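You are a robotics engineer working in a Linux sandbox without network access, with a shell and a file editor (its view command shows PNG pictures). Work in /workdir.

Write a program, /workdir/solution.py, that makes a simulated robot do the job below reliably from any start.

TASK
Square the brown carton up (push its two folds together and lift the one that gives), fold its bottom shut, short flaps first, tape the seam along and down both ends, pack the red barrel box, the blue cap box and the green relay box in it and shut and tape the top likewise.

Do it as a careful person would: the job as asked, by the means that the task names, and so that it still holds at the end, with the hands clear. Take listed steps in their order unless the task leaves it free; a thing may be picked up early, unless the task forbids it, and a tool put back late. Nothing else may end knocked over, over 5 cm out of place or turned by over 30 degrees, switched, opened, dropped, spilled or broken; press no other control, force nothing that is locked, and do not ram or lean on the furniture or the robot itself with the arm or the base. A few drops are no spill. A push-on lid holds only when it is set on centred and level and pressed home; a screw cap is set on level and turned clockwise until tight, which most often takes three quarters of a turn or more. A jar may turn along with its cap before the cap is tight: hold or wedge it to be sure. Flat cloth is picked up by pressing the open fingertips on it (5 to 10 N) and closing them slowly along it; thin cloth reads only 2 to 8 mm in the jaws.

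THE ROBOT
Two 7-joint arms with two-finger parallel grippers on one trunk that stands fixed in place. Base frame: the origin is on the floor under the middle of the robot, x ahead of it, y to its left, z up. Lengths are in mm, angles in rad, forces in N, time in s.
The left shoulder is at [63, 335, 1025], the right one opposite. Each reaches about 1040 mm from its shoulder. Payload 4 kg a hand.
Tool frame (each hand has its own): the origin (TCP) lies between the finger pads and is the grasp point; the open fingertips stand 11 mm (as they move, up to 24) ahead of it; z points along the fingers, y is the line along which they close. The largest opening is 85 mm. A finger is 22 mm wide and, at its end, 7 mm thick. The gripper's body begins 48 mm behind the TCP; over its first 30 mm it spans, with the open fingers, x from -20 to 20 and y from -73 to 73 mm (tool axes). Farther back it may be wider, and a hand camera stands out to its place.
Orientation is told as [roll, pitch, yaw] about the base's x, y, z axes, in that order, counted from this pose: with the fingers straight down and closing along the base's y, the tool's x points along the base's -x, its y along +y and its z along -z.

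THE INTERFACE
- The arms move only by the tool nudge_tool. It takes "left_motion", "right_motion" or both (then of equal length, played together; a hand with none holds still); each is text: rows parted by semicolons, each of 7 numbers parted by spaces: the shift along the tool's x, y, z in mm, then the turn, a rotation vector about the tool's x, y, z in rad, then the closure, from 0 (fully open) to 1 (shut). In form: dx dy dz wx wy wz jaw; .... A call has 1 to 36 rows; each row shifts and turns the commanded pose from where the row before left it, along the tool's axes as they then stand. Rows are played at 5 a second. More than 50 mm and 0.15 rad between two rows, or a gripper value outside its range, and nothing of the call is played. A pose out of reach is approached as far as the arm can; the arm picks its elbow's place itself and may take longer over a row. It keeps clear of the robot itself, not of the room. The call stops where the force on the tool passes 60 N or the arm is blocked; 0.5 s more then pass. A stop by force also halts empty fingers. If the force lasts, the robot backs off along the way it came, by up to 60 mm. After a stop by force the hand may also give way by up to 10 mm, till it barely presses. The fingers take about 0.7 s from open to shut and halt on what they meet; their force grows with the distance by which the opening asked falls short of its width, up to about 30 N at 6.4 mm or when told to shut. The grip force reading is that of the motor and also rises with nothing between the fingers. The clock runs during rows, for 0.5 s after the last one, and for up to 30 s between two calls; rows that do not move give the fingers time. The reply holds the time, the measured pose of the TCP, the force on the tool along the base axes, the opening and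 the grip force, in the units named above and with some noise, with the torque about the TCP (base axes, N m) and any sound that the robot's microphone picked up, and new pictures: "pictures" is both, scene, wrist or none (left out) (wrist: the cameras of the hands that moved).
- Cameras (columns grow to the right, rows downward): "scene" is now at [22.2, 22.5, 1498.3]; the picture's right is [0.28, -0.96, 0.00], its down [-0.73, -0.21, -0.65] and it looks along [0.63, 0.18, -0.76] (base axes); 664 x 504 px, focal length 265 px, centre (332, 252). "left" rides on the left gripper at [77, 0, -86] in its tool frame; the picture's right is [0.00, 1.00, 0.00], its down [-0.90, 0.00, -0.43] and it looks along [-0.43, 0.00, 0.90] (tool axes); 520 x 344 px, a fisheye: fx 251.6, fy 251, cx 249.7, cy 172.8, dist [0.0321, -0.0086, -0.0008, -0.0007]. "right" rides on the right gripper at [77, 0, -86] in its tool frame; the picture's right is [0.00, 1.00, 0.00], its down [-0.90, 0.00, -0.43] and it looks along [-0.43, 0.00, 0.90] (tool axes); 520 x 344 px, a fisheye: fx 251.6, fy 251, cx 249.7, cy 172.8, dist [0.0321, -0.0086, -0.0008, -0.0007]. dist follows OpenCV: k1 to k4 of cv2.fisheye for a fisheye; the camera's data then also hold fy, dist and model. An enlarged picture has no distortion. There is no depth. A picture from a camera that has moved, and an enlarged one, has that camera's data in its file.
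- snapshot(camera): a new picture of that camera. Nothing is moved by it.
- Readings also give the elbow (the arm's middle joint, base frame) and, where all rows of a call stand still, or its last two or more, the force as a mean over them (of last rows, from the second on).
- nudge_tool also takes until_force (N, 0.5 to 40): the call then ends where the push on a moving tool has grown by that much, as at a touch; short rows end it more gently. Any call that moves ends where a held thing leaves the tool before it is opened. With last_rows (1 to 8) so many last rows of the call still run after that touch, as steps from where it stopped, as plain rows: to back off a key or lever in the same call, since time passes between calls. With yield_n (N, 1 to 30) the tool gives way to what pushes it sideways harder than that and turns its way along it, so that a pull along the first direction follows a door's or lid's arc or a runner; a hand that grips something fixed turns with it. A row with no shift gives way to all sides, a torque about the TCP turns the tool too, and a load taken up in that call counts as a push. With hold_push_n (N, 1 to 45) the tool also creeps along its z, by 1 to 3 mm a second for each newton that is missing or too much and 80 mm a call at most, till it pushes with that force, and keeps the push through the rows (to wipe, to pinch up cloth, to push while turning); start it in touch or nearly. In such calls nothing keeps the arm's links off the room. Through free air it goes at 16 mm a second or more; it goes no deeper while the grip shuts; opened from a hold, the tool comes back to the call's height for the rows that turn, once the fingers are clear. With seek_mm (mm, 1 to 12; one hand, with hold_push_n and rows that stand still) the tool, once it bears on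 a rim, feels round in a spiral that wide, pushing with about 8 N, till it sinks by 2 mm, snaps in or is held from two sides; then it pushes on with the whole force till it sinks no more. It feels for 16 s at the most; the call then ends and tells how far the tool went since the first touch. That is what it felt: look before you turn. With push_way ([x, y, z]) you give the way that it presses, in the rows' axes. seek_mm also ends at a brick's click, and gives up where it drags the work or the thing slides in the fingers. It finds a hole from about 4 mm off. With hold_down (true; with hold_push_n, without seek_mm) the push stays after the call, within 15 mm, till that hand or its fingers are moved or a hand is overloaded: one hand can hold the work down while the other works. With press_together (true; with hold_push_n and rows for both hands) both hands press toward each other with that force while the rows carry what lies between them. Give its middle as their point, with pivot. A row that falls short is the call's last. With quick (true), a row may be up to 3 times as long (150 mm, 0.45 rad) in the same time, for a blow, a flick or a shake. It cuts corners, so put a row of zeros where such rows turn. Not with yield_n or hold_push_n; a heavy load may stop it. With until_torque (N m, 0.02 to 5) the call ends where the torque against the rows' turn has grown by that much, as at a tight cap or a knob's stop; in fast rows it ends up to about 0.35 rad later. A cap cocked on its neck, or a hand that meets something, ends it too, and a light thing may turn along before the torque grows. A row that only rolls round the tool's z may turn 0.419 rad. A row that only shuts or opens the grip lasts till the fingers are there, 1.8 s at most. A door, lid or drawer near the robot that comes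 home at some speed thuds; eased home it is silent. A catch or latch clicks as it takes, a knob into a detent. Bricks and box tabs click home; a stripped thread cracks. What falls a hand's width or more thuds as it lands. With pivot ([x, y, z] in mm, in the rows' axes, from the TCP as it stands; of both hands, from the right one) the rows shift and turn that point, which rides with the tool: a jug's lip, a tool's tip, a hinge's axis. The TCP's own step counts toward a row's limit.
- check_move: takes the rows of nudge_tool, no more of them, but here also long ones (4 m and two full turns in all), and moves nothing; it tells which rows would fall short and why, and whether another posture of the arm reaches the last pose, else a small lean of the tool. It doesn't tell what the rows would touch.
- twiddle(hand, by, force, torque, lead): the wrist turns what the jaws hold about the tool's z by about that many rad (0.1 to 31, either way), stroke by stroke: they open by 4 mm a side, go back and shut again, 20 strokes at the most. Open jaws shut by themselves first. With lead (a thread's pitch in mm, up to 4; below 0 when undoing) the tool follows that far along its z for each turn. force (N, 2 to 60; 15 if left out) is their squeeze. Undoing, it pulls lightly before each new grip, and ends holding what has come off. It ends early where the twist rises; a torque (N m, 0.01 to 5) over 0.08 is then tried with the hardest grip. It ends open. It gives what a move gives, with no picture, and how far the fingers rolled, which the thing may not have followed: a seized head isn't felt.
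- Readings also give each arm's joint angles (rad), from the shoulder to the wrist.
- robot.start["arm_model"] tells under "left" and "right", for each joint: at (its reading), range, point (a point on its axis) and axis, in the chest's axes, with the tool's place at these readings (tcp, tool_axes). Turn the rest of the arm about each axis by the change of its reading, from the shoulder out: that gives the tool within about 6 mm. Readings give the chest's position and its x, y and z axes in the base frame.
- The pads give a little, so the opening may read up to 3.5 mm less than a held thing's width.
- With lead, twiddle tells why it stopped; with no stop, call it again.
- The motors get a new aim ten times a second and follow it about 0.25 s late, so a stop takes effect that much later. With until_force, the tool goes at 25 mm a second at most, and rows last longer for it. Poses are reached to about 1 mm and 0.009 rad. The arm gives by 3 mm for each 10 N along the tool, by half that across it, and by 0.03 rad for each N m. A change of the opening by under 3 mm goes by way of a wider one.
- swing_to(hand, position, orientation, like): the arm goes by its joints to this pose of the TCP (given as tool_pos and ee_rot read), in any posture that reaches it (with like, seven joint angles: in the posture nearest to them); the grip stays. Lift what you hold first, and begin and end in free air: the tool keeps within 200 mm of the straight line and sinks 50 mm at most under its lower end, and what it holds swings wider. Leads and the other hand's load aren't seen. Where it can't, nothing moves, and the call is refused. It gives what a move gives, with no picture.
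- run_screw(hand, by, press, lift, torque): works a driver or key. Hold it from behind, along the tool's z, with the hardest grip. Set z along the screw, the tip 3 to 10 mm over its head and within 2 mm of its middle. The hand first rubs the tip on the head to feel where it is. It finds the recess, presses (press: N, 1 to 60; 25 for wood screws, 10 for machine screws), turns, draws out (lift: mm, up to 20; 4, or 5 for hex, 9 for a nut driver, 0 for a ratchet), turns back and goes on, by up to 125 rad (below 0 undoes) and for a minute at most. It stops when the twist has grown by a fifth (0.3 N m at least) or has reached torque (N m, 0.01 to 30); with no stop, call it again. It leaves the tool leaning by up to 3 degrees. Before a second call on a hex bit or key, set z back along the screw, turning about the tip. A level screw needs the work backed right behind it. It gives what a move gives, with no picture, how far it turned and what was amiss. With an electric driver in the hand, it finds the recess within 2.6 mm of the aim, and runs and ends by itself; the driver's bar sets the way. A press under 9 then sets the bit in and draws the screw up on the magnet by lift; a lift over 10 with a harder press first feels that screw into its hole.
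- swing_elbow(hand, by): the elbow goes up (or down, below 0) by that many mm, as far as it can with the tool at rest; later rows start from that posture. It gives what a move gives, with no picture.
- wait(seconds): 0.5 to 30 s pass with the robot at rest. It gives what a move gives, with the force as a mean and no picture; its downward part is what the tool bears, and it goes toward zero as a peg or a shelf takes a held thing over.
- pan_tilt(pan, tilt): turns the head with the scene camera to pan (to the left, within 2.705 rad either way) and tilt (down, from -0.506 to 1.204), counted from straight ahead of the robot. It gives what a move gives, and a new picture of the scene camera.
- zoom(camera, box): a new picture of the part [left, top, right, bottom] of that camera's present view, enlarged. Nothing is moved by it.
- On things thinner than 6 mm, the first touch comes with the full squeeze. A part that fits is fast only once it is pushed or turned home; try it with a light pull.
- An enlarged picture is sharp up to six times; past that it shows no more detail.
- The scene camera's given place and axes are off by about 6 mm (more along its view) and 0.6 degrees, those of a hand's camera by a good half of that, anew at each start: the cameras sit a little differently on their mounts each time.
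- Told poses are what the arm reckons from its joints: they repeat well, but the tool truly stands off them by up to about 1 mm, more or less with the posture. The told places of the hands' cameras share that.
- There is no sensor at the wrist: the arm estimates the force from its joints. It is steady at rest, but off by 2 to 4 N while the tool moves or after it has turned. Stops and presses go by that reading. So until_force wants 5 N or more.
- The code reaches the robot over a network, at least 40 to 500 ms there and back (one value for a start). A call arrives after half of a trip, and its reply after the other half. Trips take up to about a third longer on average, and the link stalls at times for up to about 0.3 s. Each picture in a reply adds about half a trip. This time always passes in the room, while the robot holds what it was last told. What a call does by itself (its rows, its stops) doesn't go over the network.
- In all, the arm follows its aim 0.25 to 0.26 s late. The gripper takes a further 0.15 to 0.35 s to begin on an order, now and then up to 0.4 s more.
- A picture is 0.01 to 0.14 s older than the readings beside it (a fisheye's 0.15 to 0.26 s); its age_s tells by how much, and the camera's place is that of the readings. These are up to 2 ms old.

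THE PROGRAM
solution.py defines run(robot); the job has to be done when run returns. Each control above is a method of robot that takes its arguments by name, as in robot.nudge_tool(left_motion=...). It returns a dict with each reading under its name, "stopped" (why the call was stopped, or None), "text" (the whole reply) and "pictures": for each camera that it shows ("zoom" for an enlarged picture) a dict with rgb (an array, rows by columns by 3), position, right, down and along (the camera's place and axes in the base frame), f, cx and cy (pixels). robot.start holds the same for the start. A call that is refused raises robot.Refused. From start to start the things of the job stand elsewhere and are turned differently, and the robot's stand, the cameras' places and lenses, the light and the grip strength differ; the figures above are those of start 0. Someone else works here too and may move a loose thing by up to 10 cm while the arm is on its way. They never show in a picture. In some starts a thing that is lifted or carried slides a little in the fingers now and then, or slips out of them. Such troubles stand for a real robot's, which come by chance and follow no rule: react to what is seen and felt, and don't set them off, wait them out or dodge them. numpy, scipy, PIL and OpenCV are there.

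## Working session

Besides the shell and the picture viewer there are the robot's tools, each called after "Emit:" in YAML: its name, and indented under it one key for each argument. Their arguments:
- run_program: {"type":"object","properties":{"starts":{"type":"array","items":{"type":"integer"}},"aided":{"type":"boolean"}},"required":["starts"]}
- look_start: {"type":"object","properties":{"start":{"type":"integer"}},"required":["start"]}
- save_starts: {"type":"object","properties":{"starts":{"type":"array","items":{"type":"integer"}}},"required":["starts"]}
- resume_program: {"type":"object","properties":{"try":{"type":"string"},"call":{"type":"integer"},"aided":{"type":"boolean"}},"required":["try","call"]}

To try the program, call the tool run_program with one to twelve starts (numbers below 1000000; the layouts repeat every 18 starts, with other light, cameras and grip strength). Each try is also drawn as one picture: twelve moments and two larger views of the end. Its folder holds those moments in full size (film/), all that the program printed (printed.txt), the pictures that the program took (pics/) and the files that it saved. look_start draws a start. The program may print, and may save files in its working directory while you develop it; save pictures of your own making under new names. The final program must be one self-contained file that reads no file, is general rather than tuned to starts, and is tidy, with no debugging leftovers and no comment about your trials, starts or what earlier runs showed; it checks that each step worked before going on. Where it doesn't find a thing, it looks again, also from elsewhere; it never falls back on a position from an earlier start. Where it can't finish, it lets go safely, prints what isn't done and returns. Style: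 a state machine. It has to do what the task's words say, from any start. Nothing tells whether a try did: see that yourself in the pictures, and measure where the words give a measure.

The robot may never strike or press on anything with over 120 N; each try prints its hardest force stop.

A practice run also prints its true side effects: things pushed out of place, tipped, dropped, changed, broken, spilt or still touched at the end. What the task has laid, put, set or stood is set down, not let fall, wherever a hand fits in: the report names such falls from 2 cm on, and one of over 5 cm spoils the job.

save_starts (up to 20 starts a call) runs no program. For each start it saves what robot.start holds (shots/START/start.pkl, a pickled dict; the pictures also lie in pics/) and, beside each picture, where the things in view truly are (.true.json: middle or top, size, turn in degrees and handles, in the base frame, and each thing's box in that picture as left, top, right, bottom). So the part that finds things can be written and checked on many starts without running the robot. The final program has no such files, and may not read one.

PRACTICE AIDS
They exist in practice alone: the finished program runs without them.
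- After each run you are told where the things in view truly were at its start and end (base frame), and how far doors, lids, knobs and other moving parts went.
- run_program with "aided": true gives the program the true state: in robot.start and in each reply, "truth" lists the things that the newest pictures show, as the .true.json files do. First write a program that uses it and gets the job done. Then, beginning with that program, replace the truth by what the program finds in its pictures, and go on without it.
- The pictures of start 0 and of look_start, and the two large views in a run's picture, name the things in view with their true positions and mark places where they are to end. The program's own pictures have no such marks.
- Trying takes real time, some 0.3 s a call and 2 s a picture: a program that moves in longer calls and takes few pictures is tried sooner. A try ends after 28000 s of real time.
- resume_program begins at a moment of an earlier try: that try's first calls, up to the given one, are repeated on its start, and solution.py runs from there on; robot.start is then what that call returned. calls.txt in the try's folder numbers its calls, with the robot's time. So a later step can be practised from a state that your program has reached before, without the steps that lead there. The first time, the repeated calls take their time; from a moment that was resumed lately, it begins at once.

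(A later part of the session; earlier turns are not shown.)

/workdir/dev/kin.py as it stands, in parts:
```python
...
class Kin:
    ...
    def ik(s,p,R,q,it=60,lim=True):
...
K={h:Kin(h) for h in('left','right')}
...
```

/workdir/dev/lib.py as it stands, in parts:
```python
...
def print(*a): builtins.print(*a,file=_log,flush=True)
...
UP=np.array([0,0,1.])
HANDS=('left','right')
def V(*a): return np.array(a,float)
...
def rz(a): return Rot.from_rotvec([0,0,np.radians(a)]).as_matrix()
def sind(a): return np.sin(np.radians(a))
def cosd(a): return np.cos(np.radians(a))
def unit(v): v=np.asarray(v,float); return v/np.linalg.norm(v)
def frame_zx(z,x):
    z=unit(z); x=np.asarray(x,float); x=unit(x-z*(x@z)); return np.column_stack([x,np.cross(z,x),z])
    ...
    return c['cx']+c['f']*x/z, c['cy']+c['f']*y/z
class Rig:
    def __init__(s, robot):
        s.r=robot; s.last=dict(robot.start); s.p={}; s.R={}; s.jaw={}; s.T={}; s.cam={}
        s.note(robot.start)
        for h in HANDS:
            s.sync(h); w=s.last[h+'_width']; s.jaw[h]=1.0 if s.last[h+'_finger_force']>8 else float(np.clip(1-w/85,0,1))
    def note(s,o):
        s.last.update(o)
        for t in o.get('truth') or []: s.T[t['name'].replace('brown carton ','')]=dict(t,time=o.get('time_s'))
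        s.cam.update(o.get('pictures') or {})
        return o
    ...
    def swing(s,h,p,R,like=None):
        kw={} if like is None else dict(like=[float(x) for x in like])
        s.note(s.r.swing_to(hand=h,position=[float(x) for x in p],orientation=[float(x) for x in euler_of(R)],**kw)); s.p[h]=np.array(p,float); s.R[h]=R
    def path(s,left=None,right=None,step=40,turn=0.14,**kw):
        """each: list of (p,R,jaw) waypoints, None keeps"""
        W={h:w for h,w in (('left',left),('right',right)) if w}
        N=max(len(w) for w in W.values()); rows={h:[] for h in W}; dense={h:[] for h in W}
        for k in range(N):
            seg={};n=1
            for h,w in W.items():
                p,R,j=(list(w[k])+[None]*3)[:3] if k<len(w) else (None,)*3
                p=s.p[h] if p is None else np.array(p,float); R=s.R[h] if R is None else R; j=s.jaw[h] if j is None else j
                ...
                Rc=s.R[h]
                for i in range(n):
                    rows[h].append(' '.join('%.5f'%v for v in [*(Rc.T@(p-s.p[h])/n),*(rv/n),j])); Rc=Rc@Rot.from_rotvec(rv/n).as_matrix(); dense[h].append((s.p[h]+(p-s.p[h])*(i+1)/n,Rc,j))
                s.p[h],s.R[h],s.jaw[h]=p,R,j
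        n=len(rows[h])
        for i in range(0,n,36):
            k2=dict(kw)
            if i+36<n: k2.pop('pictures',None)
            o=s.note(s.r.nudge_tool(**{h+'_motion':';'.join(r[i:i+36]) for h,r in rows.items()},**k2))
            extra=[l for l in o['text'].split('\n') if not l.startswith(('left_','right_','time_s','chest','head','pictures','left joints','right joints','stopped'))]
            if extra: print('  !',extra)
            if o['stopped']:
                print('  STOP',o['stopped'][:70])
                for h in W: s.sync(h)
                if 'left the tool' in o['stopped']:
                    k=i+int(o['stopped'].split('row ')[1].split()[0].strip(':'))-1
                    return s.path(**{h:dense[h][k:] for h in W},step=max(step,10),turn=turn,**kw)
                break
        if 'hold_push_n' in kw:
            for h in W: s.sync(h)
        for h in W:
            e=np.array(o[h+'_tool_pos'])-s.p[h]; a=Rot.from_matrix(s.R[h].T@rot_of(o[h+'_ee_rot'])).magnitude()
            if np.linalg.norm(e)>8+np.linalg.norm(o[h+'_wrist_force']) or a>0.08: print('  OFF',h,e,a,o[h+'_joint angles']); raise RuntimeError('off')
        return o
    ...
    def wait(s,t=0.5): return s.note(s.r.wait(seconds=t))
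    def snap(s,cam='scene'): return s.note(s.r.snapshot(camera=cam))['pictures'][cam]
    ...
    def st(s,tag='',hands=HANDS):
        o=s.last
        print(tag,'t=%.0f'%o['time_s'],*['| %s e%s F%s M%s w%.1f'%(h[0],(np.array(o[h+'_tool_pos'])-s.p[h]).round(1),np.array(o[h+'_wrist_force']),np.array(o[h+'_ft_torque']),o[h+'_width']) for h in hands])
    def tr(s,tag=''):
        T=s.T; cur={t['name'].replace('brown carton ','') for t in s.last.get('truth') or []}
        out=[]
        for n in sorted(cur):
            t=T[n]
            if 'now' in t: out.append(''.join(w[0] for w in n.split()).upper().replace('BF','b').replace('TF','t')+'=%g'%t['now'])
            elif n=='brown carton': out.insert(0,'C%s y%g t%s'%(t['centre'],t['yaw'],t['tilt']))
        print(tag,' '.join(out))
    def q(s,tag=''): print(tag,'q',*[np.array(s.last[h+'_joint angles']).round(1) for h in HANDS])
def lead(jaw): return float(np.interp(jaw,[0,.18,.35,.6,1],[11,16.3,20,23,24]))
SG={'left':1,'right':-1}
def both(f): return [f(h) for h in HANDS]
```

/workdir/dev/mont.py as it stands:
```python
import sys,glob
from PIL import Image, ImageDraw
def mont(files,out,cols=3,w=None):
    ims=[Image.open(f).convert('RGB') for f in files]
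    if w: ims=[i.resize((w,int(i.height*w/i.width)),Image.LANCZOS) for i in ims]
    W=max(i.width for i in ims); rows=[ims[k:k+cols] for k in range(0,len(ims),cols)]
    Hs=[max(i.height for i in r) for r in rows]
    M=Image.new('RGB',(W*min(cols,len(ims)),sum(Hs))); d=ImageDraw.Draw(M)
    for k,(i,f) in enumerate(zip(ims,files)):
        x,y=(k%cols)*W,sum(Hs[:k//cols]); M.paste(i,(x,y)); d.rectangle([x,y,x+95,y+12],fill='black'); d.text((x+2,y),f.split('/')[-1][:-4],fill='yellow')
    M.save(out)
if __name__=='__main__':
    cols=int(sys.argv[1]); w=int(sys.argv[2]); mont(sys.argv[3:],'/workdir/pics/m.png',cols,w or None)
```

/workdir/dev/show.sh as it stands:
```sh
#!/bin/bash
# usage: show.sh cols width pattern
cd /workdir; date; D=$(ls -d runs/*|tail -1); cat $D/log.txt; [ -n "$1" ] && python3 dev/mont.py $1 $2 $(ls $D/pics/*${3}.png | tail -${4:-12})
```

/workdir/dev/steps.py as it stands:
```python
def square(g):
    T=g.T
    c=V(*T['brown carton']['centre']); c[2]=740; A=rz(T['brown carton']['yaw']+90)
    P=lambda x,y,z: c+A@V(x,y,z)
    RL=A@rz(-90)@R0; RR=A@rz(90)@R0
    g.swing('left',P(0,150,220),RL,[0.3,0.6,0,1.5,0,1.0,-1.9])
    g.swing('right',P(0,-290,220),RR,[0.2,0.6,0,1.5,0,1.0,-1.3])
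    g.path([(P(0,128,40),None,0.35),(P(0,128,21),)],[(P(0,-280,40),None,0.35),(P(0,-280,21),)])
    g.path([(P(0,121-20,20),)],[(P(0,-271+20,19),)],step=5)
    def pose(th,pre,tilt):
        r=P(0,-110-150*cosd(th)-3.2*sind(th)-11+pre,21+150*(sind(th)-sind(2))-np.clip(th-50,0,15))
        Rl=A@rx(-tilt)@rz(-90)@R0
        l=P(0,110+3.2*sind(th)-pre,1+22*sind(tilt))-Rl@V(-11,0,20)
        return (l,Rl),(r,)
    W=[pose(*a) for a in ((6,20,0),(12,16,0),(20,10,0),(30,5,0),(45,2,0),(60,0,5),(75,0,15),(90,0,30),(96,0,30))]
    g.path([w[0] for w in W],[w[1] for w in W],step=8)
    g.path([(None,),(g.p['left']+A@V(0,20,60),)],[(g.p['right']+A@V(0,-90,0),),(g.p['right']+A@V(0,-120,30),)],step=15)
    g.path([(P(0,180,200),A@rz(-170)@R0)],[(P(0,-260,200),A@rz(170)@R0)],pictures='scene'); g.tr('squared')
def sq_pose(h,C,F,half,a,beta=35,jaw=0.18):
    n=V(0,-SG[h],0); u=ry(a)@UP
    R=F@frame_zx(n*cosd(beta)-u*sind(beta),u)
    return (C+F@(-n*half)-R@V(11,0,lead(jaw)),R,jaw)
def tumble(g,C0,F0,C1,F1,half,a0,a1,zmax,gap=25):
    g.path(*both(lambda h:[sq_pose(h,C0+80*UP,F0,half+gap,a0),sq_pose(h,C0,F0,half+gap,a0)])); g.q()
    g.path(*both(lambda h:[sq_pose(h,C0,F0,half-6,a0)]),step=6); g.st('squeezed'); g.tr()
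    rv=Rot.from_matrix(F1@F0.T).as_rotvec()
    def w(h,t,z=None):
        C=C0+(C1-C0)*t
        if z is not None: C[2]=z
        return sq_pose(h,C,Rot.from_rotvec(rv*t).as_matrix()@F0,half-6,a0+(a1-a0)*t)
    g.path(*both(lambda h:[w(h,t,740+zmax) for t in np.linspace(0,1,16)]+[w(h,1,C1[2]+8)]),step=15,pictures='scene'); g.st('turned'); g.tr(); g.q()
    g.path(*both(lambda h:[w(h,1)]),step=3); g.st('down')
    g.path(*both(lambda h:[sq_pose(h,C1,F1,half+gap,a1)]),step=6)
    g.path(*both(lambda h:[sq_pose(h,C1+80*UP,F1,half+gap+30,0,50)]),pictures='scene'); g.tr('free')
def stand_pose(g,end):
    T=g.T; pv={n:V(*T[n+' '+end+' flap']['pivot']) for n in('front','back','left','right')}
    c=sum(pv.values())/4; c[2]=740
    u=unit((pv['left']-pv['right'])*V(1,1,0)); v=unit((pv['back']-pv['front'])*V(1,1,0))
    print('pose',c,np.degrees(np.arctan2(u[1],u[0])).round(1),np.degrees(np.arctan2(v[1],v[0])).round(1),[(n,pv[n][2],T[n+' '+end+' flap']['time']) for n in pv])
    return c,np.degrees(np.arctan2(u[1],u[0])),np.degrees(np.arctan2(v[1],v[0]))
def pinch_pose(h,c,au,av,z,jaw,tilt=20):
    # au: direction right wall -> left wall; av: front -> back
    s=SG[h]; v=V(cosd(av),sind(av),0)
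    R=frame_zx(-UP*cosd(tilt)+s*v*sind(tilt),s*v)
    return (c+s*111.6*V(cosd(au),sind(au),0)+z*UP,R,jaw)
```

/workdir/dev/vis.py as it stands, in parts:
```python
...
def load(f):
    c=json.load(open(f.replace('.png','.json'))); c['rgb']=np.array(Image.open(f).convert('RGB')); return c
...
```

View /workdir/pics/o.png

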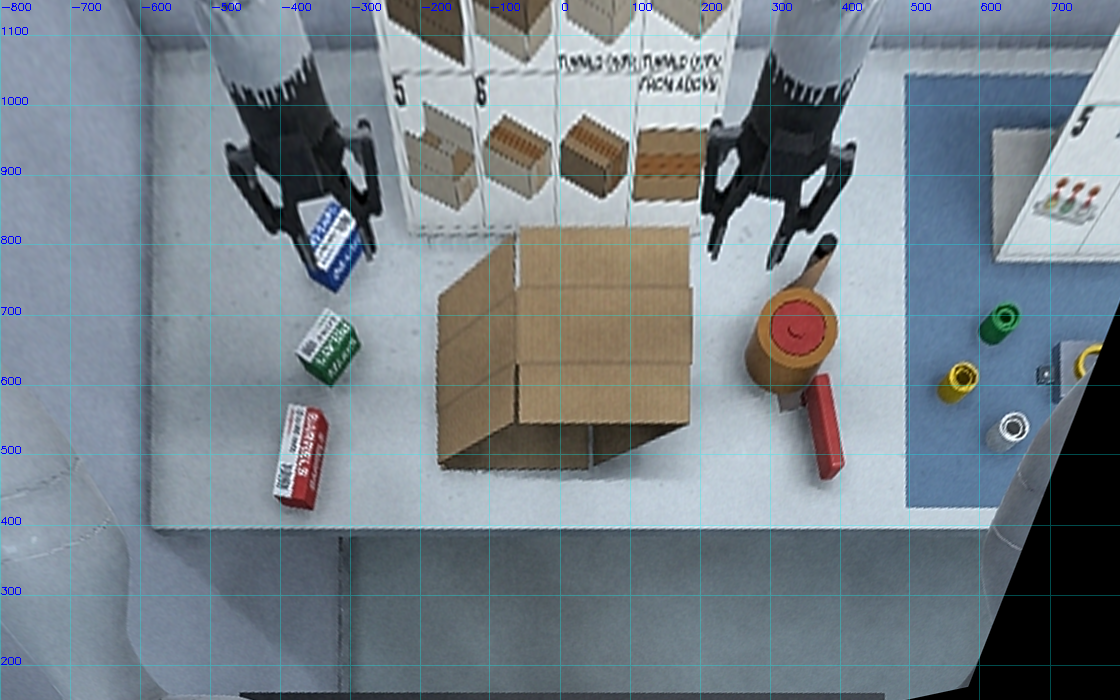

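```bash
cd /workdir
python3 - <<'E'
s=open('dev/lib.py').read()
s=s.replace("class Rig:",'''LIM=np.array([[-3.05,3.05],[-2.2,2.2],[-3.05,3.05],[.03,2.53],[-3.05,3.05],[-2.04,2.04],[-3.05,3.05]])
def wrap(x): return (x+np.pi)%(2*np.pi)-np.pi
def posture(h,p,R,an,b=0):
    sg=SG[h]; S0=V(60,335*sg,1025); W=p-R[:,2]*309.5; d=np.linalg.norm(W-S0); u=(W-S0)/d; d=np.clip(d,244,733)
    a=(421**2-314.3**2+d*d)/(2*d); r=np.sqrt(421**2-a*a); up=unit(UP-u*u[2])
    E=S0+a*u+r*(cosd(an)*up+sind(an)*sg*np.cross(up,u)); e=(E-S0)/421
    az=np.arctan2(e[1],e[0]); q2=np.arccos(e[2]); M=Rot.from_euler('ZY',[az,q2]).as_matrix(); f=unit(M.T@(W-E))
    a3=np.arctan2(f[1],f[0]); q4=np.arccos(f[2]); M=M@Rot.from_euler('ZY',[a3,q4]).as_matrix()
    a5,a6,a7=Rot.from_matrix(M.T@R@np.diag([-1,-1,1.])).as_euler('ZYZ')
    return V(-sg*az,q2,sg*a3,q4,sg*wrap(a5+b*np.pi),a6*(1-2*b),sg*wrap(a7+b*np.pi))
QLOG=[]
class Rig:''')
s=s.replace("    def path(s,","""    def sw(s,h,p,R,an=0,b=0):
        q=posture(h,p,R,an,b); s.swing(h,p,R,q); print('swing',h,q.round(2),np.array(s.last[h+'_joint angles']),s.last[h+'_elbow'])
    def path(s,""")
s=s.replace("""            o=s.note(s.r.nudge_tool(""","""            q0={h:s.last[h+'_joint angles'] for h in W}
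            o=s.note(s.r.nudge_tool(""")
s=s.replace("""            if extra: print""","""            if not o['stopped']:
                QLOG.extend((h,q0[h],dense[h][i:i+36],o[h+'_joint angles']) for h in W); pickle.dump(QLOG,open('qlog.pkl','wb'))
            if extra: print""")
s=s.replace("""turn=turn,**kw)
                break""","""turn=turn,**kw)
                if 'until_force' not in kw: s.st('abort'); s.q(); s.snap(); raise RuntimeError('stopped')
                break""")
s=s.replace("""round(1) for h in HANDS])
def lead""","""round(1) for h in HANDS],'elb',s.last['left_elbow'],s.last['right_elbow'])
def lead""")
open('dev/lib.py','w').write(s)
s=open('dev/steps.py').read()
s=s.replace("""    def pose(th,pre,tilt):
        r=P(0,-110-150*cosd(th)-3.2*sind(th)-11+pre,""","""    def pose(th,pre,tilt):
        sh=shift*(1-cosd(min(th,90)))
        r=P(0,-sh-110-150*cosd(th)-3.2*sind(th)-11+pre,""").replace("l=P(0,110+3.2","l=P(0,-sh+110+3.2").replace("def square(g):","def square(g,shift=80,dwell=10):")
s=s.replace("""    g.path([(None,),(g.p['left']+A@V(0,20,60)""","""    g.wait(dwell); g.tr('held')
    g.path([(None,),(g.p['left']+A@V(0,20,60)""")
s=s.replace("""    g.path(*both(lambda h:[sq_pose(h,C0+80*UP,F0,half+gap,a0),sq_pose(h,C0,F0,half+gap,a0)])); g.q()""","""    for h in HANDS: g.sw(h,*sq_pose(h,C0+80*UP,F0,half+gap+20,a0)[:2],-10 if h=='left' else 0)
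    g.path(*both(lambda h:[sq_pose(h,C0,F0,half+gap,a0)])); g.q()""")
open('dev/steps.py','w').write(s)
E
cat > /tmp/a.py <<'E'
import os; os.chdir('/tmp')
exec(open('/workdir/dev/lib.py').read()); exec(open('/workdir/dev/steps.py').read()); print=builtins.print
for h in HANDS:
  for a,z in((-45,815),(0,900),(45,863)):
    for an in (-15,0,15,30):
      p,R,j=sq_pose(h,V(590,-20,z),np.eye(3),113,a); print(h,a,an,posture(h,p,R,an),posture(h,p,R,an,1)[4:])
E
python3 /tmp/a.py
```

```text
left -45 -15 [ 0.13  1.03  0.3   1.98 -1.94  1.33 -2.51] [ 1.2  -1.33  0.63]
left -45 0 [-0.08  1.    0.    1.98 -1.88  1.1  -2.42] [ 1.26 -1.1   0.72]
left -45 15 [-0.29  1.03 -0.3   1.98 -1.83  0.86 -2.34] [ 1.31 -0.86  0.8 ]
left -45 30 [-0.48  1.11 -0.58  1.98 -1.81  0.63 -2.25] [ 1.34 -0.63  0.89]
left 0 -15 [ 0.14  0.87  0.34  1.54 -1.27  1.37  2.38] [ 1.87 -1.37 -0.76]
left 0 0 [-0.06  0.84 -0.    1.54 -1.09  1.18  2.3 ] [ 2.06 -1.18 -0.84]
left 0 15 [-0.26  0.87 -0.34  1.54 -0.86  1.01  2.17] [ 2.28 -1.01 -0.97]
left 0 30 [-0.43  0.94 -0.66  1.54 -0.59  0.87  1.98] [ 2.55 -0.87 -1.16]
left 45 -15 [ 0.06  1.24  0.28  0.94 -1.15  1.83  1.51] [ 1.99 -1.83 -1.63]
left 45 0 [-0.05  1.23  0.    0.94 -0.94  1.71  1.44] [ 2.2  -1.71 -1.7 ]
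left 45 15 [-0.15  1.24 -0.28  0.94 -0.72  1.61  1.35] [ 2.42 -1.61 -1.79]
left 45 30 [-0.25  1.28 -0.55  0.94 -0.5   1.53  1.24] [ 2.64 -1.53 -1.9 ]
right -45 -15 [ 0.04  1.03  0.3   1.96 -1.85  1.35 -2.51] [ 1.29 -1.35  0.63]
right -45 0 [-0.17  1.01  0.    1.96 -1.78  1.11 -2.44] [ 1.37 -1.11  0.7 ]
right -45 15 [-0.38  1.03 -0.3   1.96 -1.71  0.87 -2.4 ] [ 1.44 -0.87  0.75]
right -45 30 [-0.57  1.11 -0.58  1.96 -1.64  0.63 -2.36] [ 1.51 -0.63  0.78]
right 0 -15 [ 0.06  0.87  0.34  1.52 -1.22  1.41  2.41] [ 1.92 -1.41 -0.73]
right 0 0 [-0.13  0.85  0.    1.52 -1.04  1.23  2.32] [ 2.1  -1.23 -0.82]
right 0 15 [-0.33  0.87 -0.34  1.52 -0.82  1.06  2.18] [ 2.32 -1.06 -0.96]
right 0 30 [-0.5   0.95 -0.66  1.52 -0.55  0.93  2.  ] [ 2.59 -0.93 -1.14]
right 45 -15 [-0.    1.25  0.28  0.92 -1.11  1.87  1.53] [ 2.03 -1.87 -1.61]
right 45 0 [-0.11  1.24  0.    0.92 -0.9   1.76  1.46] [ 2.24 -1.76 -1.68]
right 45 15 [-0.21  1.25 -0.28  0.92 -0.69  1.66  1.37] [ 2.45 -1.66 -1.77]
right 45 30 [-0.31  1.29 -0.55  0.92 -0.47  1.59  1.26] [ 2.67 -1.59 -1.89]
```

```bash
cd /workdir; python3 - <<'E'
s=open('dev/steps.py').read()
s=s.replace("beta=35,jaw=0.18","beta=42,jaw=0.18").replace("-u*sind(beta),u)","-u*sind(beta),-u)").replace("-R@V(11,0,lead(jaw)),R,jaw)","-R@V(-11,0,lead(jaw)),R,jaw)")
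open('dev/steps.py','w').write(s)
E
python3 /tmp/a.py | grep ' 0 \['
cat > dev/e1.py <<'E'
def run(robot):
    g=Rig(robot); T=g.T
    square(g)
    g.wait(10); g.tr('later')
    A=rz(T['brown carton']['yaw']+90); C0=(V(*T['brown carton']['centre'])+V(*T['back wall']['centre']))/2; C0[2]=740+75
    tumble(g,C0,A,V(550,-20,740+123),np.eye(3),113.2,-55,35,160,35)
    c,au,av=stand_pose(g,'bottom')
    g.path(*both(lambda h:[(c+V(0,SG[h]*200,300),),pinch_pose(h,c,au,av,290,0.35),pinch_pose(h,c,au,av,225,0.35)])); g.q()
    g.path(*both(lambda h:[(None,None,1)]),pictures='scene'); g.st('pinched'); g.tr()
E
cat dev/lib.py dev/steps.py dev/e1.py > solution.py
```

```text
left -45 0 [-0.02  0.94 -0.    2.07 -2.05  1.01  0.79] [ 1.09 -1.01 -2.35]
left 0 0 [-0.01  0.79  0.    1.52 -0.98  1.11 -0.97] [ 2.16 -1.11  2.17]
left 45 0 [-0.01  1.25 -0.    0.8  -0.85  1.78 -1.79] [ 2.29 -1.78  1.35]
right -45 0 [-0.12  0.94  0.    2.06 -1.94  1.02  0.78] [ 1.2  -1.02 -2.36]
right 0 0 [-0.09  0.79 -0.    1.52 -0.94  1.16 -0.94] [ 2.2  -1.16  2.21]
right 45 0 [-0.07  1.26 -0.    0.79 -0.82  1.82 -1.76] [ 2.32 -1.82  1.38]
```

Emit:
run_program:
  starts: [2]
  aided: true

```text
start 2: the program crashed; ended at 86 s after 18 calls; force stops 0; side effects: none; picture: runs/013_start2/film.png
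truly, at the start (base frame, mm): brown carton middle [609.0, 67.0, 742.0], turned -90.0 degrees; red barrel box middle [492.0, 369.0, 755.0], turned 170.0 degrees; brown carton inside top [566.0, 67.0, 818.0], turned -90.0 degrees; blue cap box middle [788.0, 323.0, 758.0], turned -32.0 degrees; green relay box middle [647.0, 330.0, 756.0], turned 145.0 degrees; brown carton back bottom flap middle [521.0, -83.0, 751.0], turned to 0.0 degrees (shut 90.0, open 0.0); brown carton back wall middle [607.0, -83.0, 751.0], turned to 178.0 degrees (shut 90.0, open 0.0); brown carton back top flap middle [694.0, -84.0, 751.0], turned to 0.0 degrees (shut 90.0, open 0.0); brown carton front bottom flap middle [522.0, 67.0, 742.0], turned to 0.0 degrees (shut 90.0, open 0.0); brown carton left bottom flap middle [526.0, 102.0, 748.0], turned to 0.0 degrees (shut 90.0, open 0.0); brown carton left wall middle [609.0, 102.0, 748.0], turned to 2.0 degrees (shut 90.0, open 0.0); brown carton front top flap middle [695.0, 66.0, 742.0], turned to 0.0 degrees (shut 90.0, open 0.0); brown carton left top flap middle [691.0, 101.0, 748.0], turned to 0.0 degrees (shut 90.0, open 0.0); red tape gun middle [609.0, -331.0, 769.0], turned 10.0 degrees; leaflet middle [919.0, 10.0, 873.0], turned -90.0 degrees
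truly, at the end (base frame, mm): brown carton middle [600.0, 40.0, 742.0], turned -100.0 degrees; red barrel box middle [492.0, 369.0, 755.0], turned 170.0 degrees; brown carton inside top [559.0, 48.0, 818.0], turned -100.0 degrees; blue cap box middle [788.0, 323.0, 758.0], turned -32.0 degrees; green relay box middle [647.0, 330.0, 756.0], turned 145.0 degrees; brown carton back wall middle [577.0, -85.0, 824.0], turned to 148.4 degrees (shut 90.0, open 0.0); brown carton back bottom flap middle [492.0, -70.0, 824.0], turned to 0.1 degrees (shut 90.0, open 0.0); brown carton back top flap middle [662.0, -101.0, 824.0], turned to 0.0 degrees (shut 90.0, open 0.0); brown carton left bottom flap middle [528.0, 101.0, 784.0], turned to 1.5 degrees (shut 90.0, open 0.0); brown carton right bottom flap middle [487.0, -116.0, 782.0], turned to 1.1 degrees (shut 90.0, open 0.0); brown carton left wall middle [609.0, 87.0, 785.0], turned to 31.6 degrees (shut 90.0, open 0.0); brown carton right top flap middle [649.0, -147.0, 781.0], turned to -0.0 degrees (shut 90.0, open 0.0); brown carton left top flap middle [690.0, 71.0, 785.0], turned to 0.0 degrees (shut 90.0, open 0.0); brown carton front bottom flap middle [515.0, 56.0, 742.0], turned to 0.0 degrees (shut 90.0, open 0.0); brown carton front top flap middle [685.0, 24.0, 742.0], turned to 0.0 degrees (shut 90.0, open 0.0); red tape gun middle [609.0, -331.0, 769.0], turned 10.0 degrees
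truly, parts that move: brown carton back bottom flap turns from 90 (shut) to 0 (open) degrees: 0 at the start, 0 to 0.2 on the way, 0.1 at the end; brown carton back wall turns from 90 (shut) to 0 (open) degrees: 178 at the start, 81.3 to 178 on the way, 148.4 at the end; brown carton back top flap turns from 90 (shut) to 0 (open) degrees: 0 at the start, 0 to 0 on the way, 0 at the end; brown carton front bottom flap turns from 90 (shut) to 0 (open) degrees: 0 at the start, 0 to 0.1 on the way, 0 at the end; brown carton left bottom flap turns from 90 (shut) to 0 (open) degrees: 0 at the start, 0 to 1.7 on the way, 1.5 at the end; brown carton left wall turns from 90 (shut) to 0 (open) degrees: 2 at the start, 2 to 98.7 on the way, 31.6 at the end; brown carton front top flap turns from 90 (shut) to 0 (open) degrees: 0 at the start, 0 to 0 on the way, 0 at the end; brown carton left top flap turns from 90 (shut) to 0 (open) degrees: 0 at the start, 0 to 0 on the way, 0 at the end
Traceback (most recent call last):
  File "solution.py", line 178, in run
    g.path(*both(lambda h:[(c+V(0,SG[h]*200,300),),pinch_pose(h,c,au,av,290,0.35),pinch_pose(h,c,au,av,225,0.35)])); g.q()
    ~~~~~~^^^^^^^^^^^^^^^^^^^^^^^^^^^^^^^^^^^^^^^^^^^^^^^^^^^^^^^^^^^^^^^^^^^^^^^^^^^^^^^^^^^^^^^^^^^^^^^^^^^^^^^^^
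  File "solution.py", line 96, in path
    if np.linalg.norm(e)>8+np.linalg.norm(o[h+'_wrist_force']) or a>0.08: print('  OFF',h,e,a,o[h+'_joint angles']); raise RuntimeError('off')
                                                                                                                     ^^^^^^^^^^^^^^^^^^^^^^^^^
RuntimeError: off
```

```bash
cd /workdir; dev/show.sh 2 560 scene 4
```

```text
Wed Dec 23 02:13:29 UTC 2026
held C[608.0, -10.0, 748.0] y-90 t3 Bb=0 Bt=0 BW=81.3 Fb=0 Ft=0 Lb=0 Lt=0 LW=98.7
squared C[609.0, -13.0, 742.0] y-90 t0 Bb=0 Bt=0 BW=132.1 Fb=0 Ft=0 Lb=0 Lt=0 LW=47.9 Rb=-0
later C[609.0, -13.0, 742.0] y-90 t0 Bb=0 Bt=0 BW=132.1 Fb=0 Ft=0 Lb=0 Lt=0 LW=47.9 Rb=-0
swing left [ 0.12  0.81  0.24  2.1  -2.06  1.2   0.77] [ 0.1   0.8   0.24  2.1  -2.04  1.2   0.76] [363.1, 305.0, 1316.0]
swing right [-0.37  0.81  0.    2.01 -1.7   1.11  0.75] [-0.38  0.81 -0.    2.   -1.67  1.12  0.73] [342.1, -449.0, 1314.0]
 q [ 0.1  1.   0.2  2.1 -2.2  1.3  0.9] [-0.4  1.  -0.   2.  -1.8  1.1  1. ] elb [415.9, 286.1, 1243.9] [393.8, -458.1, 1247.0]
squeezed t=70 | l e[1.3 4.4 0.6] F[4.3 7.4 7.1] M[ 0.52  0.58 -0.88] w73.2 | r e[ 1.  -5.9  0.6] F[-2.2 -8.3  3.7] M[ 0.3  -0.25  0.12] w70.4
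 C[614.0, 7.0, 742.0] y-90 t0 Bb=0.1 Bt=0 BW=143.9 Fb=0.1 Ft=0 Lb=1.7 Lt=0 LW=36.1 Rb=1.7
turned t=75 | l e[ 0.  -0.5 -0.9] F[ 4.6 -1.1  2.3] M[ 0.15  0.21 -0.74] w70.4 | r e[0.4 0.2 0.1] F[-2.4 -0.7  1.2] M[ 0.05 -0.42 -0.52] w70.4
 C[600.0, 40.0, 742.0] y-100 t0 Bb=0.1 Bt=0 BW=144.7 Fb=0 Ft=0 Lb=1.5 Lt=0 LW=35.3 Rb=1.1
 q [ 0.1  1.   0.2  1.2 -0.9  1.6 -1.5] [-0.   1.   0.1  1.2 -0.9  1.6 -1.4] elb [423.2, 309.1, 1235.9] [423.9, -346.0, 1235.9]
down t=77 | l e[ 0.6 -0.5 -0.3] F[4.2 1.4 3.9] M[ 0.2   0.01 -0.55] w70.4 | r e[0.4 1.2 0.4] F[-2.9 -0.6  2. ] M[ 0.01 -0.48 -0.55] w70.4
free C[600.0, 40.0, 742.0] y-100 t0 Bb=0.1 Bt=0 BW=148.4 Fb=0 Ft=0 Lb=1.5 Lt=0 LW=31.6 Rb=1.1
pose [543.   -14.25 740.  ] 79.6 -100.8 [('front', np.float64(742.0), 80.5), ('back', np.float64(824.0), 80.5), ('left', np.float64(785.0), 80.5), ('right', np.float64(781.0), 80.5)]
  ! ['left hand out of reach, approached as far as the arm can: row 19 (row 19: joint 6, 7 at its end (1 is at the shoulder); short by 4.0 mm and 0.14 rad)']
  OFF left [-6.25 27.77 68.  ] 0.947806008499605 [0.906, 1.04, 1.841, 1.461, -1.456, 2.025, -3.061]
```

View /workdir/pics/m.png

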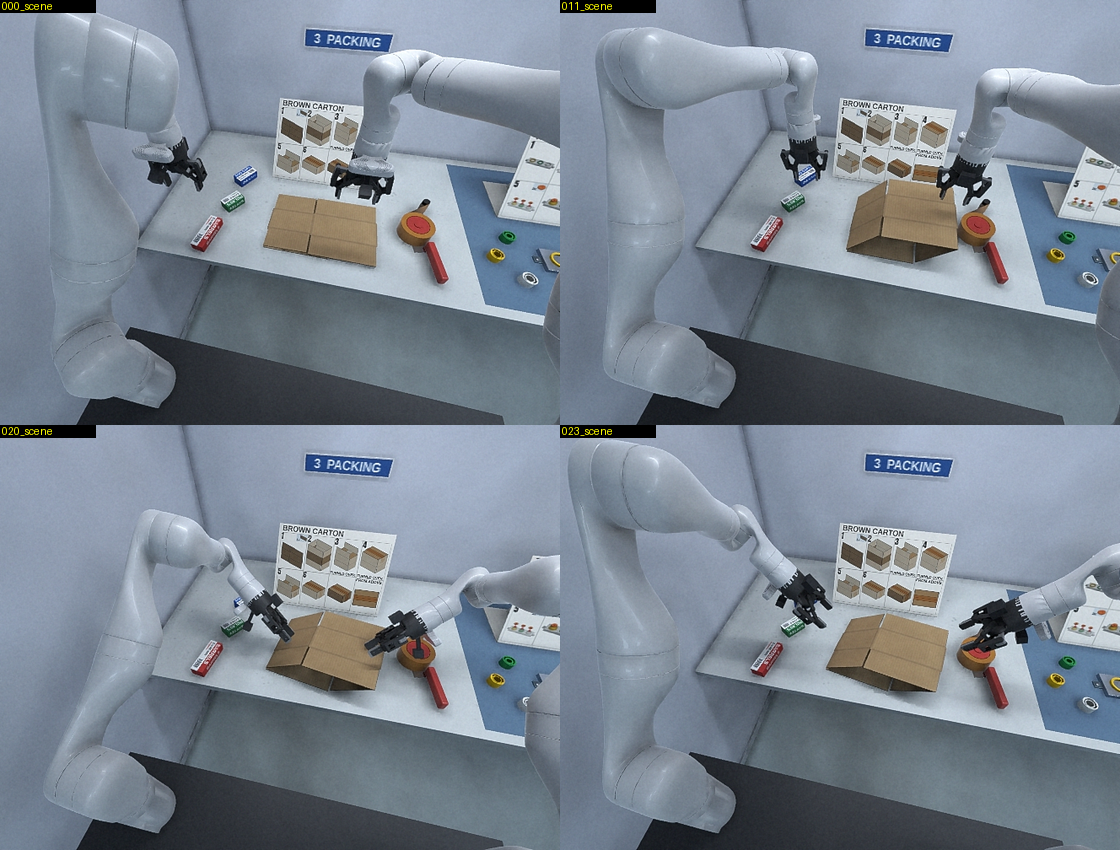

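```bash
cd /workdir
python3 - <<'E'
s=open('dev/steps.py').read()
a=s.index("    g.wait(dwell)"); b=s.index("def sq_pose")
s=s[:a]+"""    g.tr('arc'); C=P(0,-shift,76)
    g.path(right=[sq_pose('right',C+35*UP,A,113.2,0,70),sq_pose('right',C,A,113.2,-55)],step=10); g.tr('r'); g.st()
    g.path(left=[sq_pose('left',C-55*UP,A,121,0,55),sq_pose('left',C,A,123,-55)],step=10,pictures='scene'); g.tr('l'); g.st(); g.q()
    return C,A
"""+s[b:]
s=s.replace("(90,0,30),(96,0,30))","(90,0,30),(93,0,30))")
s=s.replace("""    for h in HANDS: g.sw(h,*sq_pose(h,C0+80*UP,F0,half+gap+20,a0)[:2],-10 if h=='left' else 0)
    g.path(*both(lambda h:[sq_pose(h,C0,F0,half+gap,a0)])); g.q()
""","")
s=s.replace("zmax,gap=25):","zmax,gap=25,shear=0):").replace("""    g.path(*both(lambda h:[w(h,1)]),step=3)""","""    if shear:
        def sh(h,d):
            p,R,j=w(h,1,C1[2]+20); return p+F1@V(SG[h]*110*sind(d),-SG[h]*110*(1-cosd(d)),0),R,j
        g.path(*both(lambda h:[sh(h,d) for d in np.linspace(0,shear,7)]),pictures='scene'); g.tr('over'); g.st()
        g.path(*both(lambda h:[sh(h,d) for d in np.linspace(shear,0,7)])); g.tr('back')
    g.path(*both(lambda h:[w(h,1)]),step=3)""")
a=s.index("def pinch_pose")
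s=s[:a]+'''def pinch_pose(h,c,au,av,z,jaw):
    # au: direction right wall -> left wall; av: front -> back
    s=SG[h]; v=V(cosd(av),sind(av),0); tilt=25 if h=='left' else 0
    R=frame_zx(-UP*cosd(tilt)+v*sind(tilt),v)
    return (c+s*111.6*V(cosd(au),sind(au),0)+z*UP,R,jaw)
'''
open('dev/steps.py','w').write(s)
E
cat > dev/e1.py <<'E'
def run(robot):
    g=Rig(robot); T=g.T
    C0,A=square(g)
    tumble(g,C0,A,V(550,-20,740+124),np.eye(3),113.2,-55,35,165,25,28)
    c,au,av=stand_pose(g,'bottom')
    assert abs(av)<30
    g.path(*both(lambda h:[(c+V(0,SG[h]*200,300),),pinch_pose(h,c,au,av,290,0.35),pinch_pose(h,c,au,av,230,0.35)])); g.q()
    g.path(*both(lambda h:[(None,None,1)]),pictures='scene'); g.st('pinched'); g.tr()
    c1=V(535,0,740)
    g.path(*both(lambda h:[pinch_pose(h,c+(c1-c)*t,au*(1-t),av+(-90-av)*t,245,1) for t in np.linspace(0,1,16)]+[pinch_pose(h,c1,0,-90,231,1)]),step=8); g.q(); g.st('yawed'); g.tr()
    g.path(*both(lambda h:[(None,None,0.7)]))
    g.path(*both(lambda h:[pinch_pose(h,c1,0,-90,290,0.7)]),pictures='scene'); g.tr(); stand_pose(g,'bottom')
E
cat dev/lib.py dev/steps.py dev/e1.py > solution.py
```

```text
(no output)
```

Emit:
run_program:
  starts: [2]
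  aided: true

```text
start 2: the program crashed; ended at 32 s after 8 calls; force stops 0; side effects: w carton right is still touched; w carton left is still touched; picture: runs/014_start2/film.png
truly, at the start (base frame, mm): brown carton middle [609.0, 67.0, 742.0], turned -90.0 degrees; red barrel box middle [492.0, 369.0, 755.0], turned 170.0 degrees; brown carton inside top [566.0, 67.0, 818.0], turned -90.0 degrees; blue cap box middle [788.0, 323.0, 758.0], turned -32.0 degrees; green relay box middle [647.0, 330.0, 756.0], turned 145.0 degrees; brown carton back bottom flap middle [521.0, -83.0, 751.0], turned to 0.0 degrees (shut 90.0, open 0.0); brown carton back wall middle [607.0, -83.0, 751.0], turned to 178.0 degrees (shut 90.0, open 0.0); brown carton back top flap middle [694.0, -84.0, 751.0], turned to 0.0 degrees (shut 90.0, open 0.0); brown carton front bottom flap middle [522.0, 67.0, 742.0], turned to 0.0 degrees (shut 90.0, open 0.0); brown carton left bottom flap middle [526.0, 102.0, 748.0], turned to 0.0 degrees (shut 90.0, open 0.0); brown carton left wall middle [609.0, 102.0, 748.0], turned to 2.0 degrees (shut 90.0, open 0.0); brown carton front top flap middle [695.0, 66.0, 742.0], turned to 0.0 degrees (shut 90.0, open 0.0); brown carton left top flap middle [691.0, 101.0, 748.0], turned to 0.0 degrees (shut 90.0, open 0.0); red tape gun middle [609.0, -331.0, 769.0], turned 10.0 degrees; leaflet middle [919.0, 10.0, 873.0], turned -90.0 degrees
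truly, at the end (base frame, mm): brown carton middle [604.0, -12.0, 756.0], turned -93.0 degrees; red barrel box middle [492.0, 369.0, 755.0], turned 170.0 degrees; brown carton inside top [560.0, -19.0, 832.0], turned -93.0 degrees; blue cap box middle [788.0, 323.0, 758.0], turned -32.0 degrees; green relay box middle [647.0, 330.0, 756.0], turned 145.0 degrees; brown carton right wall middle [596.0, -123.0, 819.0], turned to 96.7 degrees (shut 90.0, open 0.0); brown carton left wall middle [609.0, 98.0, 847.0], turned to 96.7 degrees (shut 90.0, open 0.0); brown carton right top flap middle [679.0, -128.0, 819.0], turned to -0.0 degrees (shut 90.0, open 0.0); brown carton right bottom flap middle [514.0, -118.0, 818.0], turned to -0.0 degrees (shut 90.0, open 0.0); brown carton left bottom flap middle [527.0, 103.0, 846.0], turned to 0.0 degrees (shut 90.0, open 0.0); brown carton left top flap middle [692.0, 93.0, 847.0], turned to 0.0 degrees (shut 90.0, open 0.0); brown carton front bottom flap middle [517.0, -7.0, 756.0], turned to 0.2 degrees (shut 90.0, open 0.0); brown carton back wall middle [602.0, -13.0, 910.0], turned to 83.3 degrees (shut 90.0, open 0.0); brown carton front top flap middle [690.0, -17.0, 757.0], turned to 0.0 degrees (shut 90.0, open 0.0); brown carton back top flap middle [689.0, -19.0, 910.0], turned to 0.0 degrees (shut 90.0, open 0.0); red tape gun middle [609.0, -331.0, 769.0], turned 10.0 degrees
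truly, parts that move: brown carton back bottom flap turns from 90 (shut) to 0 (open) degrees: 0 at the start, 0 to 0 on the way, 0 at the end; brown carton back wall turns from 90 (shut) to 0 (open) degrees: 178 at the start, 82.9 to 178 on the way, 83.3 at the end; brown carton back top flap turns from 90 (shut) to 0 (open) degrees: 0 at the start, 0 to 0 on the way, 0 at the end; brown carton front bottom flap turns from 90 (shut) to 0 (open) degrees: 0 at the start, 0 to 0.2 on the way, 0.2 at the end; brown carton left bottom flap turns from 90 (shut) to 0 (open) degrees: 0 at the start, 0 to 0 on the way, 0 at the end; brown carton left wall turns from 90 (shut) to 0 (open) degrees: 2 at the start, 2 to 97.1 on the way, 96.7 at the end; brown carton front top flap turns from 90 (shut) to 0 (open) degrees: 0 at the start, 0 to 0 on the way, 0 at the end; brown carton left top flap turns from 90 (shut) to 0 (open) degrees: 0 at the start, 0 to 0 on the way, 0 at the end
Traceback (most recent call last):
  File "solution.py", line 177, in run
    C0,A=square(g)
         ~~~~~~^^^
  File "solution.py", line 142, in square
    g.path(left=[sq_pose('left',C-55*UP,A,121,0,55),sq_pose('left',C,A,123,-55)],step=10,pictures='scene'); g.tr('l'); g.st(); g.q()
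    ~~~~~~^^^^^^^^^^^^^^^^^^^^^^^^^^^^^^^^^^^^^^^^^^^^^^^^^^^^^^^^^^^^^^^^^^^^^^^^^^^^^^^^^^^^^^^^^^^^^^^^
  File "solution.py", line 90, in path
    if 'until_force' not in kw: s.st('abort'); s.q(); s.snap(); raise RuntimeError('stopped')
                                                                ^^^^^^^^^^^^^^^^^^^^^^^^^^^^^
RuntimeError: stopped
```

```bash
cd /workdir; dev/show.sh 3 480 scene 6
```

```text
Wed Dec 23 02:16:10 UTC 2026
arc C[609.0, -10.0, 748.0] y-90 t3 Bb=0 Bt=0 BW=84.7 Fb=0 Ft=0 Lb=0 Lt=0 LW=95.3
r C[603.0, -11.0, 748.0] y-93 t3 Bb=0 Bt=0 BW=88.2 Fb=0.2 Ft=0 Lb=0 Lt=0 LW=91.8
 t=29 | l e[ 0.   0.8 -0.5] F[1.1 0.9 1.3] M[ 0.17 -0.04 -0.24] w55.5 | r e[ 0.5 -1.   1.2] F[-2.5 -0.4  0.1] M[ 0.15 -0.51 -0.59] w70.4
  ! ['the left upper arm leant on something, up to 31 N', 'stops so far: 1']
  STOP stopped in row 7 (left hand): the arm was blocked (upper arm on someth
abort t=32 | l e[0. 0. 0.] F[3.2 3.3 0.6] M[-0.08  0.38 -0.35] w70.4 | r e[ 0.1 -1.4  0.2] F[-3.1 -2.8  0.1] M[ 0.36 -0.42 -0.47] w70.7
 q [-0.5  1.1 -0.9  1.9 -0.6  0.  -0.5] [-0.9  1.6 -1.2  2.  -0.2 -0.3 -0.2] elb [383.9, 530.0, 1203.0] [324.0, -658.2, 1019.9]
```

View /workdir/pics/m.png

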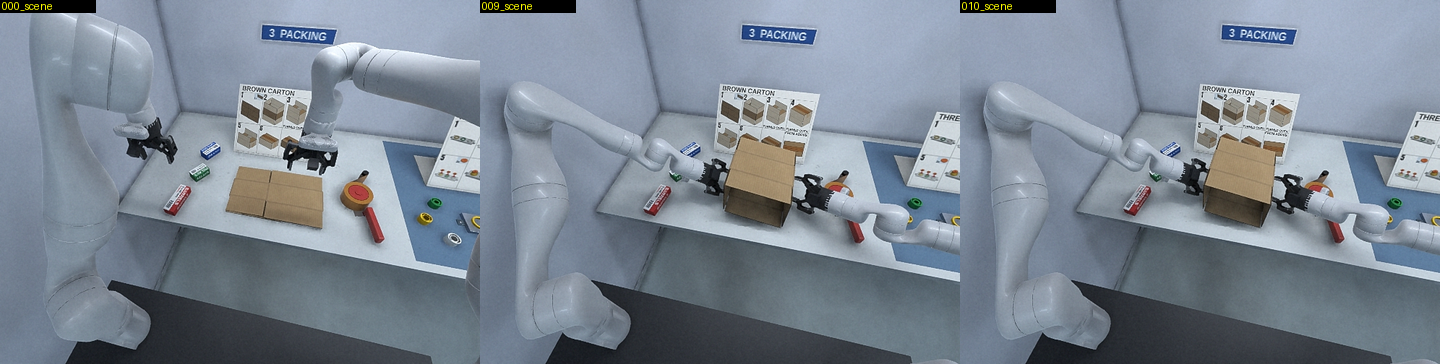

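```bash
cd /workdir; cat > /tmp/a.py <<'E'
import sys,pickle,glob; sys.path.insert(0,'dev')
from kin import *
np.set_printoptions(precision=2,suppress=True,linewidth=200)
for f in sorted(glob.glob('runs/*/qlog.pkl')):
    for h,q0,d,q1 in pickle.load(open(f,'rb')):
        q=np.array(q0)
        for p,R,j in d: q,e=K[h].ik(p,R,q)
        if np.abs(np.array(q1)-q0).max()>0.15: print(f[5:8],h[0],len(d),np.array(q0),np.array(q1),'pred',q-q1)
E
python3 /tmp/a.py
```

```text
013 l 6 [ 0.33  0.66  0.24  1.2  -0.15  1.29 -1.67] [ 0.35  0.92  0.2   1.4  -0.21  0.84 -1.65] pred [-0.01 -0.   -0.01  0.    0.01 -0.   -0.  ]
013 r 6 [ 0.36  0.67  0.34  1.2  -0.22  1.3  -1.61] [ 0.35  0.92  0.26  1.42 -0.28  0.85 -1.57] pred [ 0.01 -0.    0.01  0.   -0.01 -0.    0.  ]
013 l 25 [ 0.39  0.93  0.22  1.38 -0.2   0.87 -1.69] [-0.02  0.97 -0.22  1.46 -0.51  0.74 -1.28] pred [ 0.01 -0.    0.01  0.   -0.02  0.    0.01]
013 r 25 [ 0.39  0.93  0.28  1.4  -0.27  0.86 -1.61] [ 0.52  0.8   0.32  1.19 -0.24  1.19 -1.77] pred [ 0. -0. -0.  0.  0. -0. -0.]
013 r 11 [ 0.51  0.79  0.32  1.19 -0.24  1.19 -1.77] [ 0.33  0.69  0.33  1.29 -0.23  1.2  -1.56] pred [ 0.   -0.    0.    0.    0.   -0.01 -0.  ]
013 l 11 [-0.05  0.87 -0.2   1.45 -0.5   0.86 -1.32] [ 0.02  0.68 -0.23  1.24  0.15  1.24 -0.43] pred [-0.01 -0.   -0.02  0.    0.01 -0.   -0.01]
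013 r 11 [ 0.33  0.69  0.33  1.29 -0.23  1.2  -1.56] [ 0.24  0.69 -0.01  1.2   0.01  1.25 -0.42] pred [-0.   -0.   -0.01  0.   -0.   -0.   -0.  ]
013 l 3 [ 0.1   0.8   0.24  2.1  -2.04  1.2   0.76] [ 0.14  1.02  0.21  2.07 -2.18  1.29  0.92] pred [-0.01 -0.   -0.02  0.   -0.01 -0.02  0.01]
013 r 3 [-0.38  0.81 -0.    2.   -1.67  1.12  0.73] [-0.35  1.02 -0.02  1.99 -1.8   1.12  0.95] pred [ 0.   -0.    0.    0.   -0.01 -0.    0.01]
013 l 23 [ 0.22  1.01  0.18  2.06 -2.27  1.24  0.92] [ 0.07  1.04  0.17  1.2  -0.95  1.61 -1.46] pred [ 0.04  0.01  0.08  0.   -0.05  0.04  0.03]
013 r 23 [-0.29  1.01 -0.05  2.02 -1.9   1.09  0.99] [-0.03  1.04  0.1   1.19 -0.86  1.62 -1.45] pred [ 0.02  0.    0.03  0.   -0.02  0.02  0.01]
013 l 5 [ 0.01  1.06  0.19  1.2  -0.91  1.65 -1.41] [ 0.06  0.61  0.24  1.61 -0.89  1.24 -0.98] pred [-0.01 -0.   -0.02 -0.    0.01 -0.01 -0.01]
013 r 5 [-0.09  1.06  0.12  1.17 -0.83  1.66 -1.41] [-0.1   0.61  0.12  1.59 -0.81  1.25 -0.98] pred [ 0.01 -0.    0.01 -0.    0.    0.   -0.  ]
013 l 27 [ 0.06  0.61  0.24  1.61 -0.89  1.24 -0.98] [ 0.91  1.04  1.84  1.46 -1.46  2.02 -3.06] pred [-0.04  0.15 -0.07 -0.14 -0.05  0.02  0.01]
013 r 27 [-0.1   0.61  0.12  1.59 -0.81  1.25 -0.98] [-0.02  0.49 -0.25  1.36 -0.29  1.32  0.48] pred [-0.03 -0.01 -0.15  0.26  0.13 -0.4   0.68]
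014 l 6 [ 0.32  0.67  0.23  1.19 -0.15  1.3  -1.67] [ 0.35  0.92  0.2   1.4  -0.21  0.85 -1.66] pred [-0.01 -0.   -0.01  0.    0.01 -0.   -0.  ]
014 r 6 [ 0.36  0.67  0.33  1.2  -0.21  1.31 -1.61] [ 0.36  0.92  0.27  1.42 -0.29  0.85 -1.56] pred [ 0.   -0.   -0.    0.    0.   -0.   -0.01]
014 l 24 [ 0.39  0.93  0.22  1.37 -0.2   0.87 -1.69] [-0.03  0.98 -0.23  1.46 -0.51  0.74 -1.28] pred [ 0.01 -0.    0.02  0.   -0.02  0.    0.01]
014 r 24 [ 0.39  0.93  0.29  1.4  -0.28  0.86 -1.61] [ 0.51  0.79  0.33  1.21 -0.25  1.19 -1.75] pred [-0. -0. -0.  0.  0. -0. -0.]
014 r 12 [ 0.51  0.79  0.33  1.21 -0.25  1.19 -1.75] [-0.87  1.59 -1.23  2.03 -0.23 -0.26 -0.15] pred [-0.02  0.09 -0.09  0.   -0.34 -0.06  0.4 ]
```

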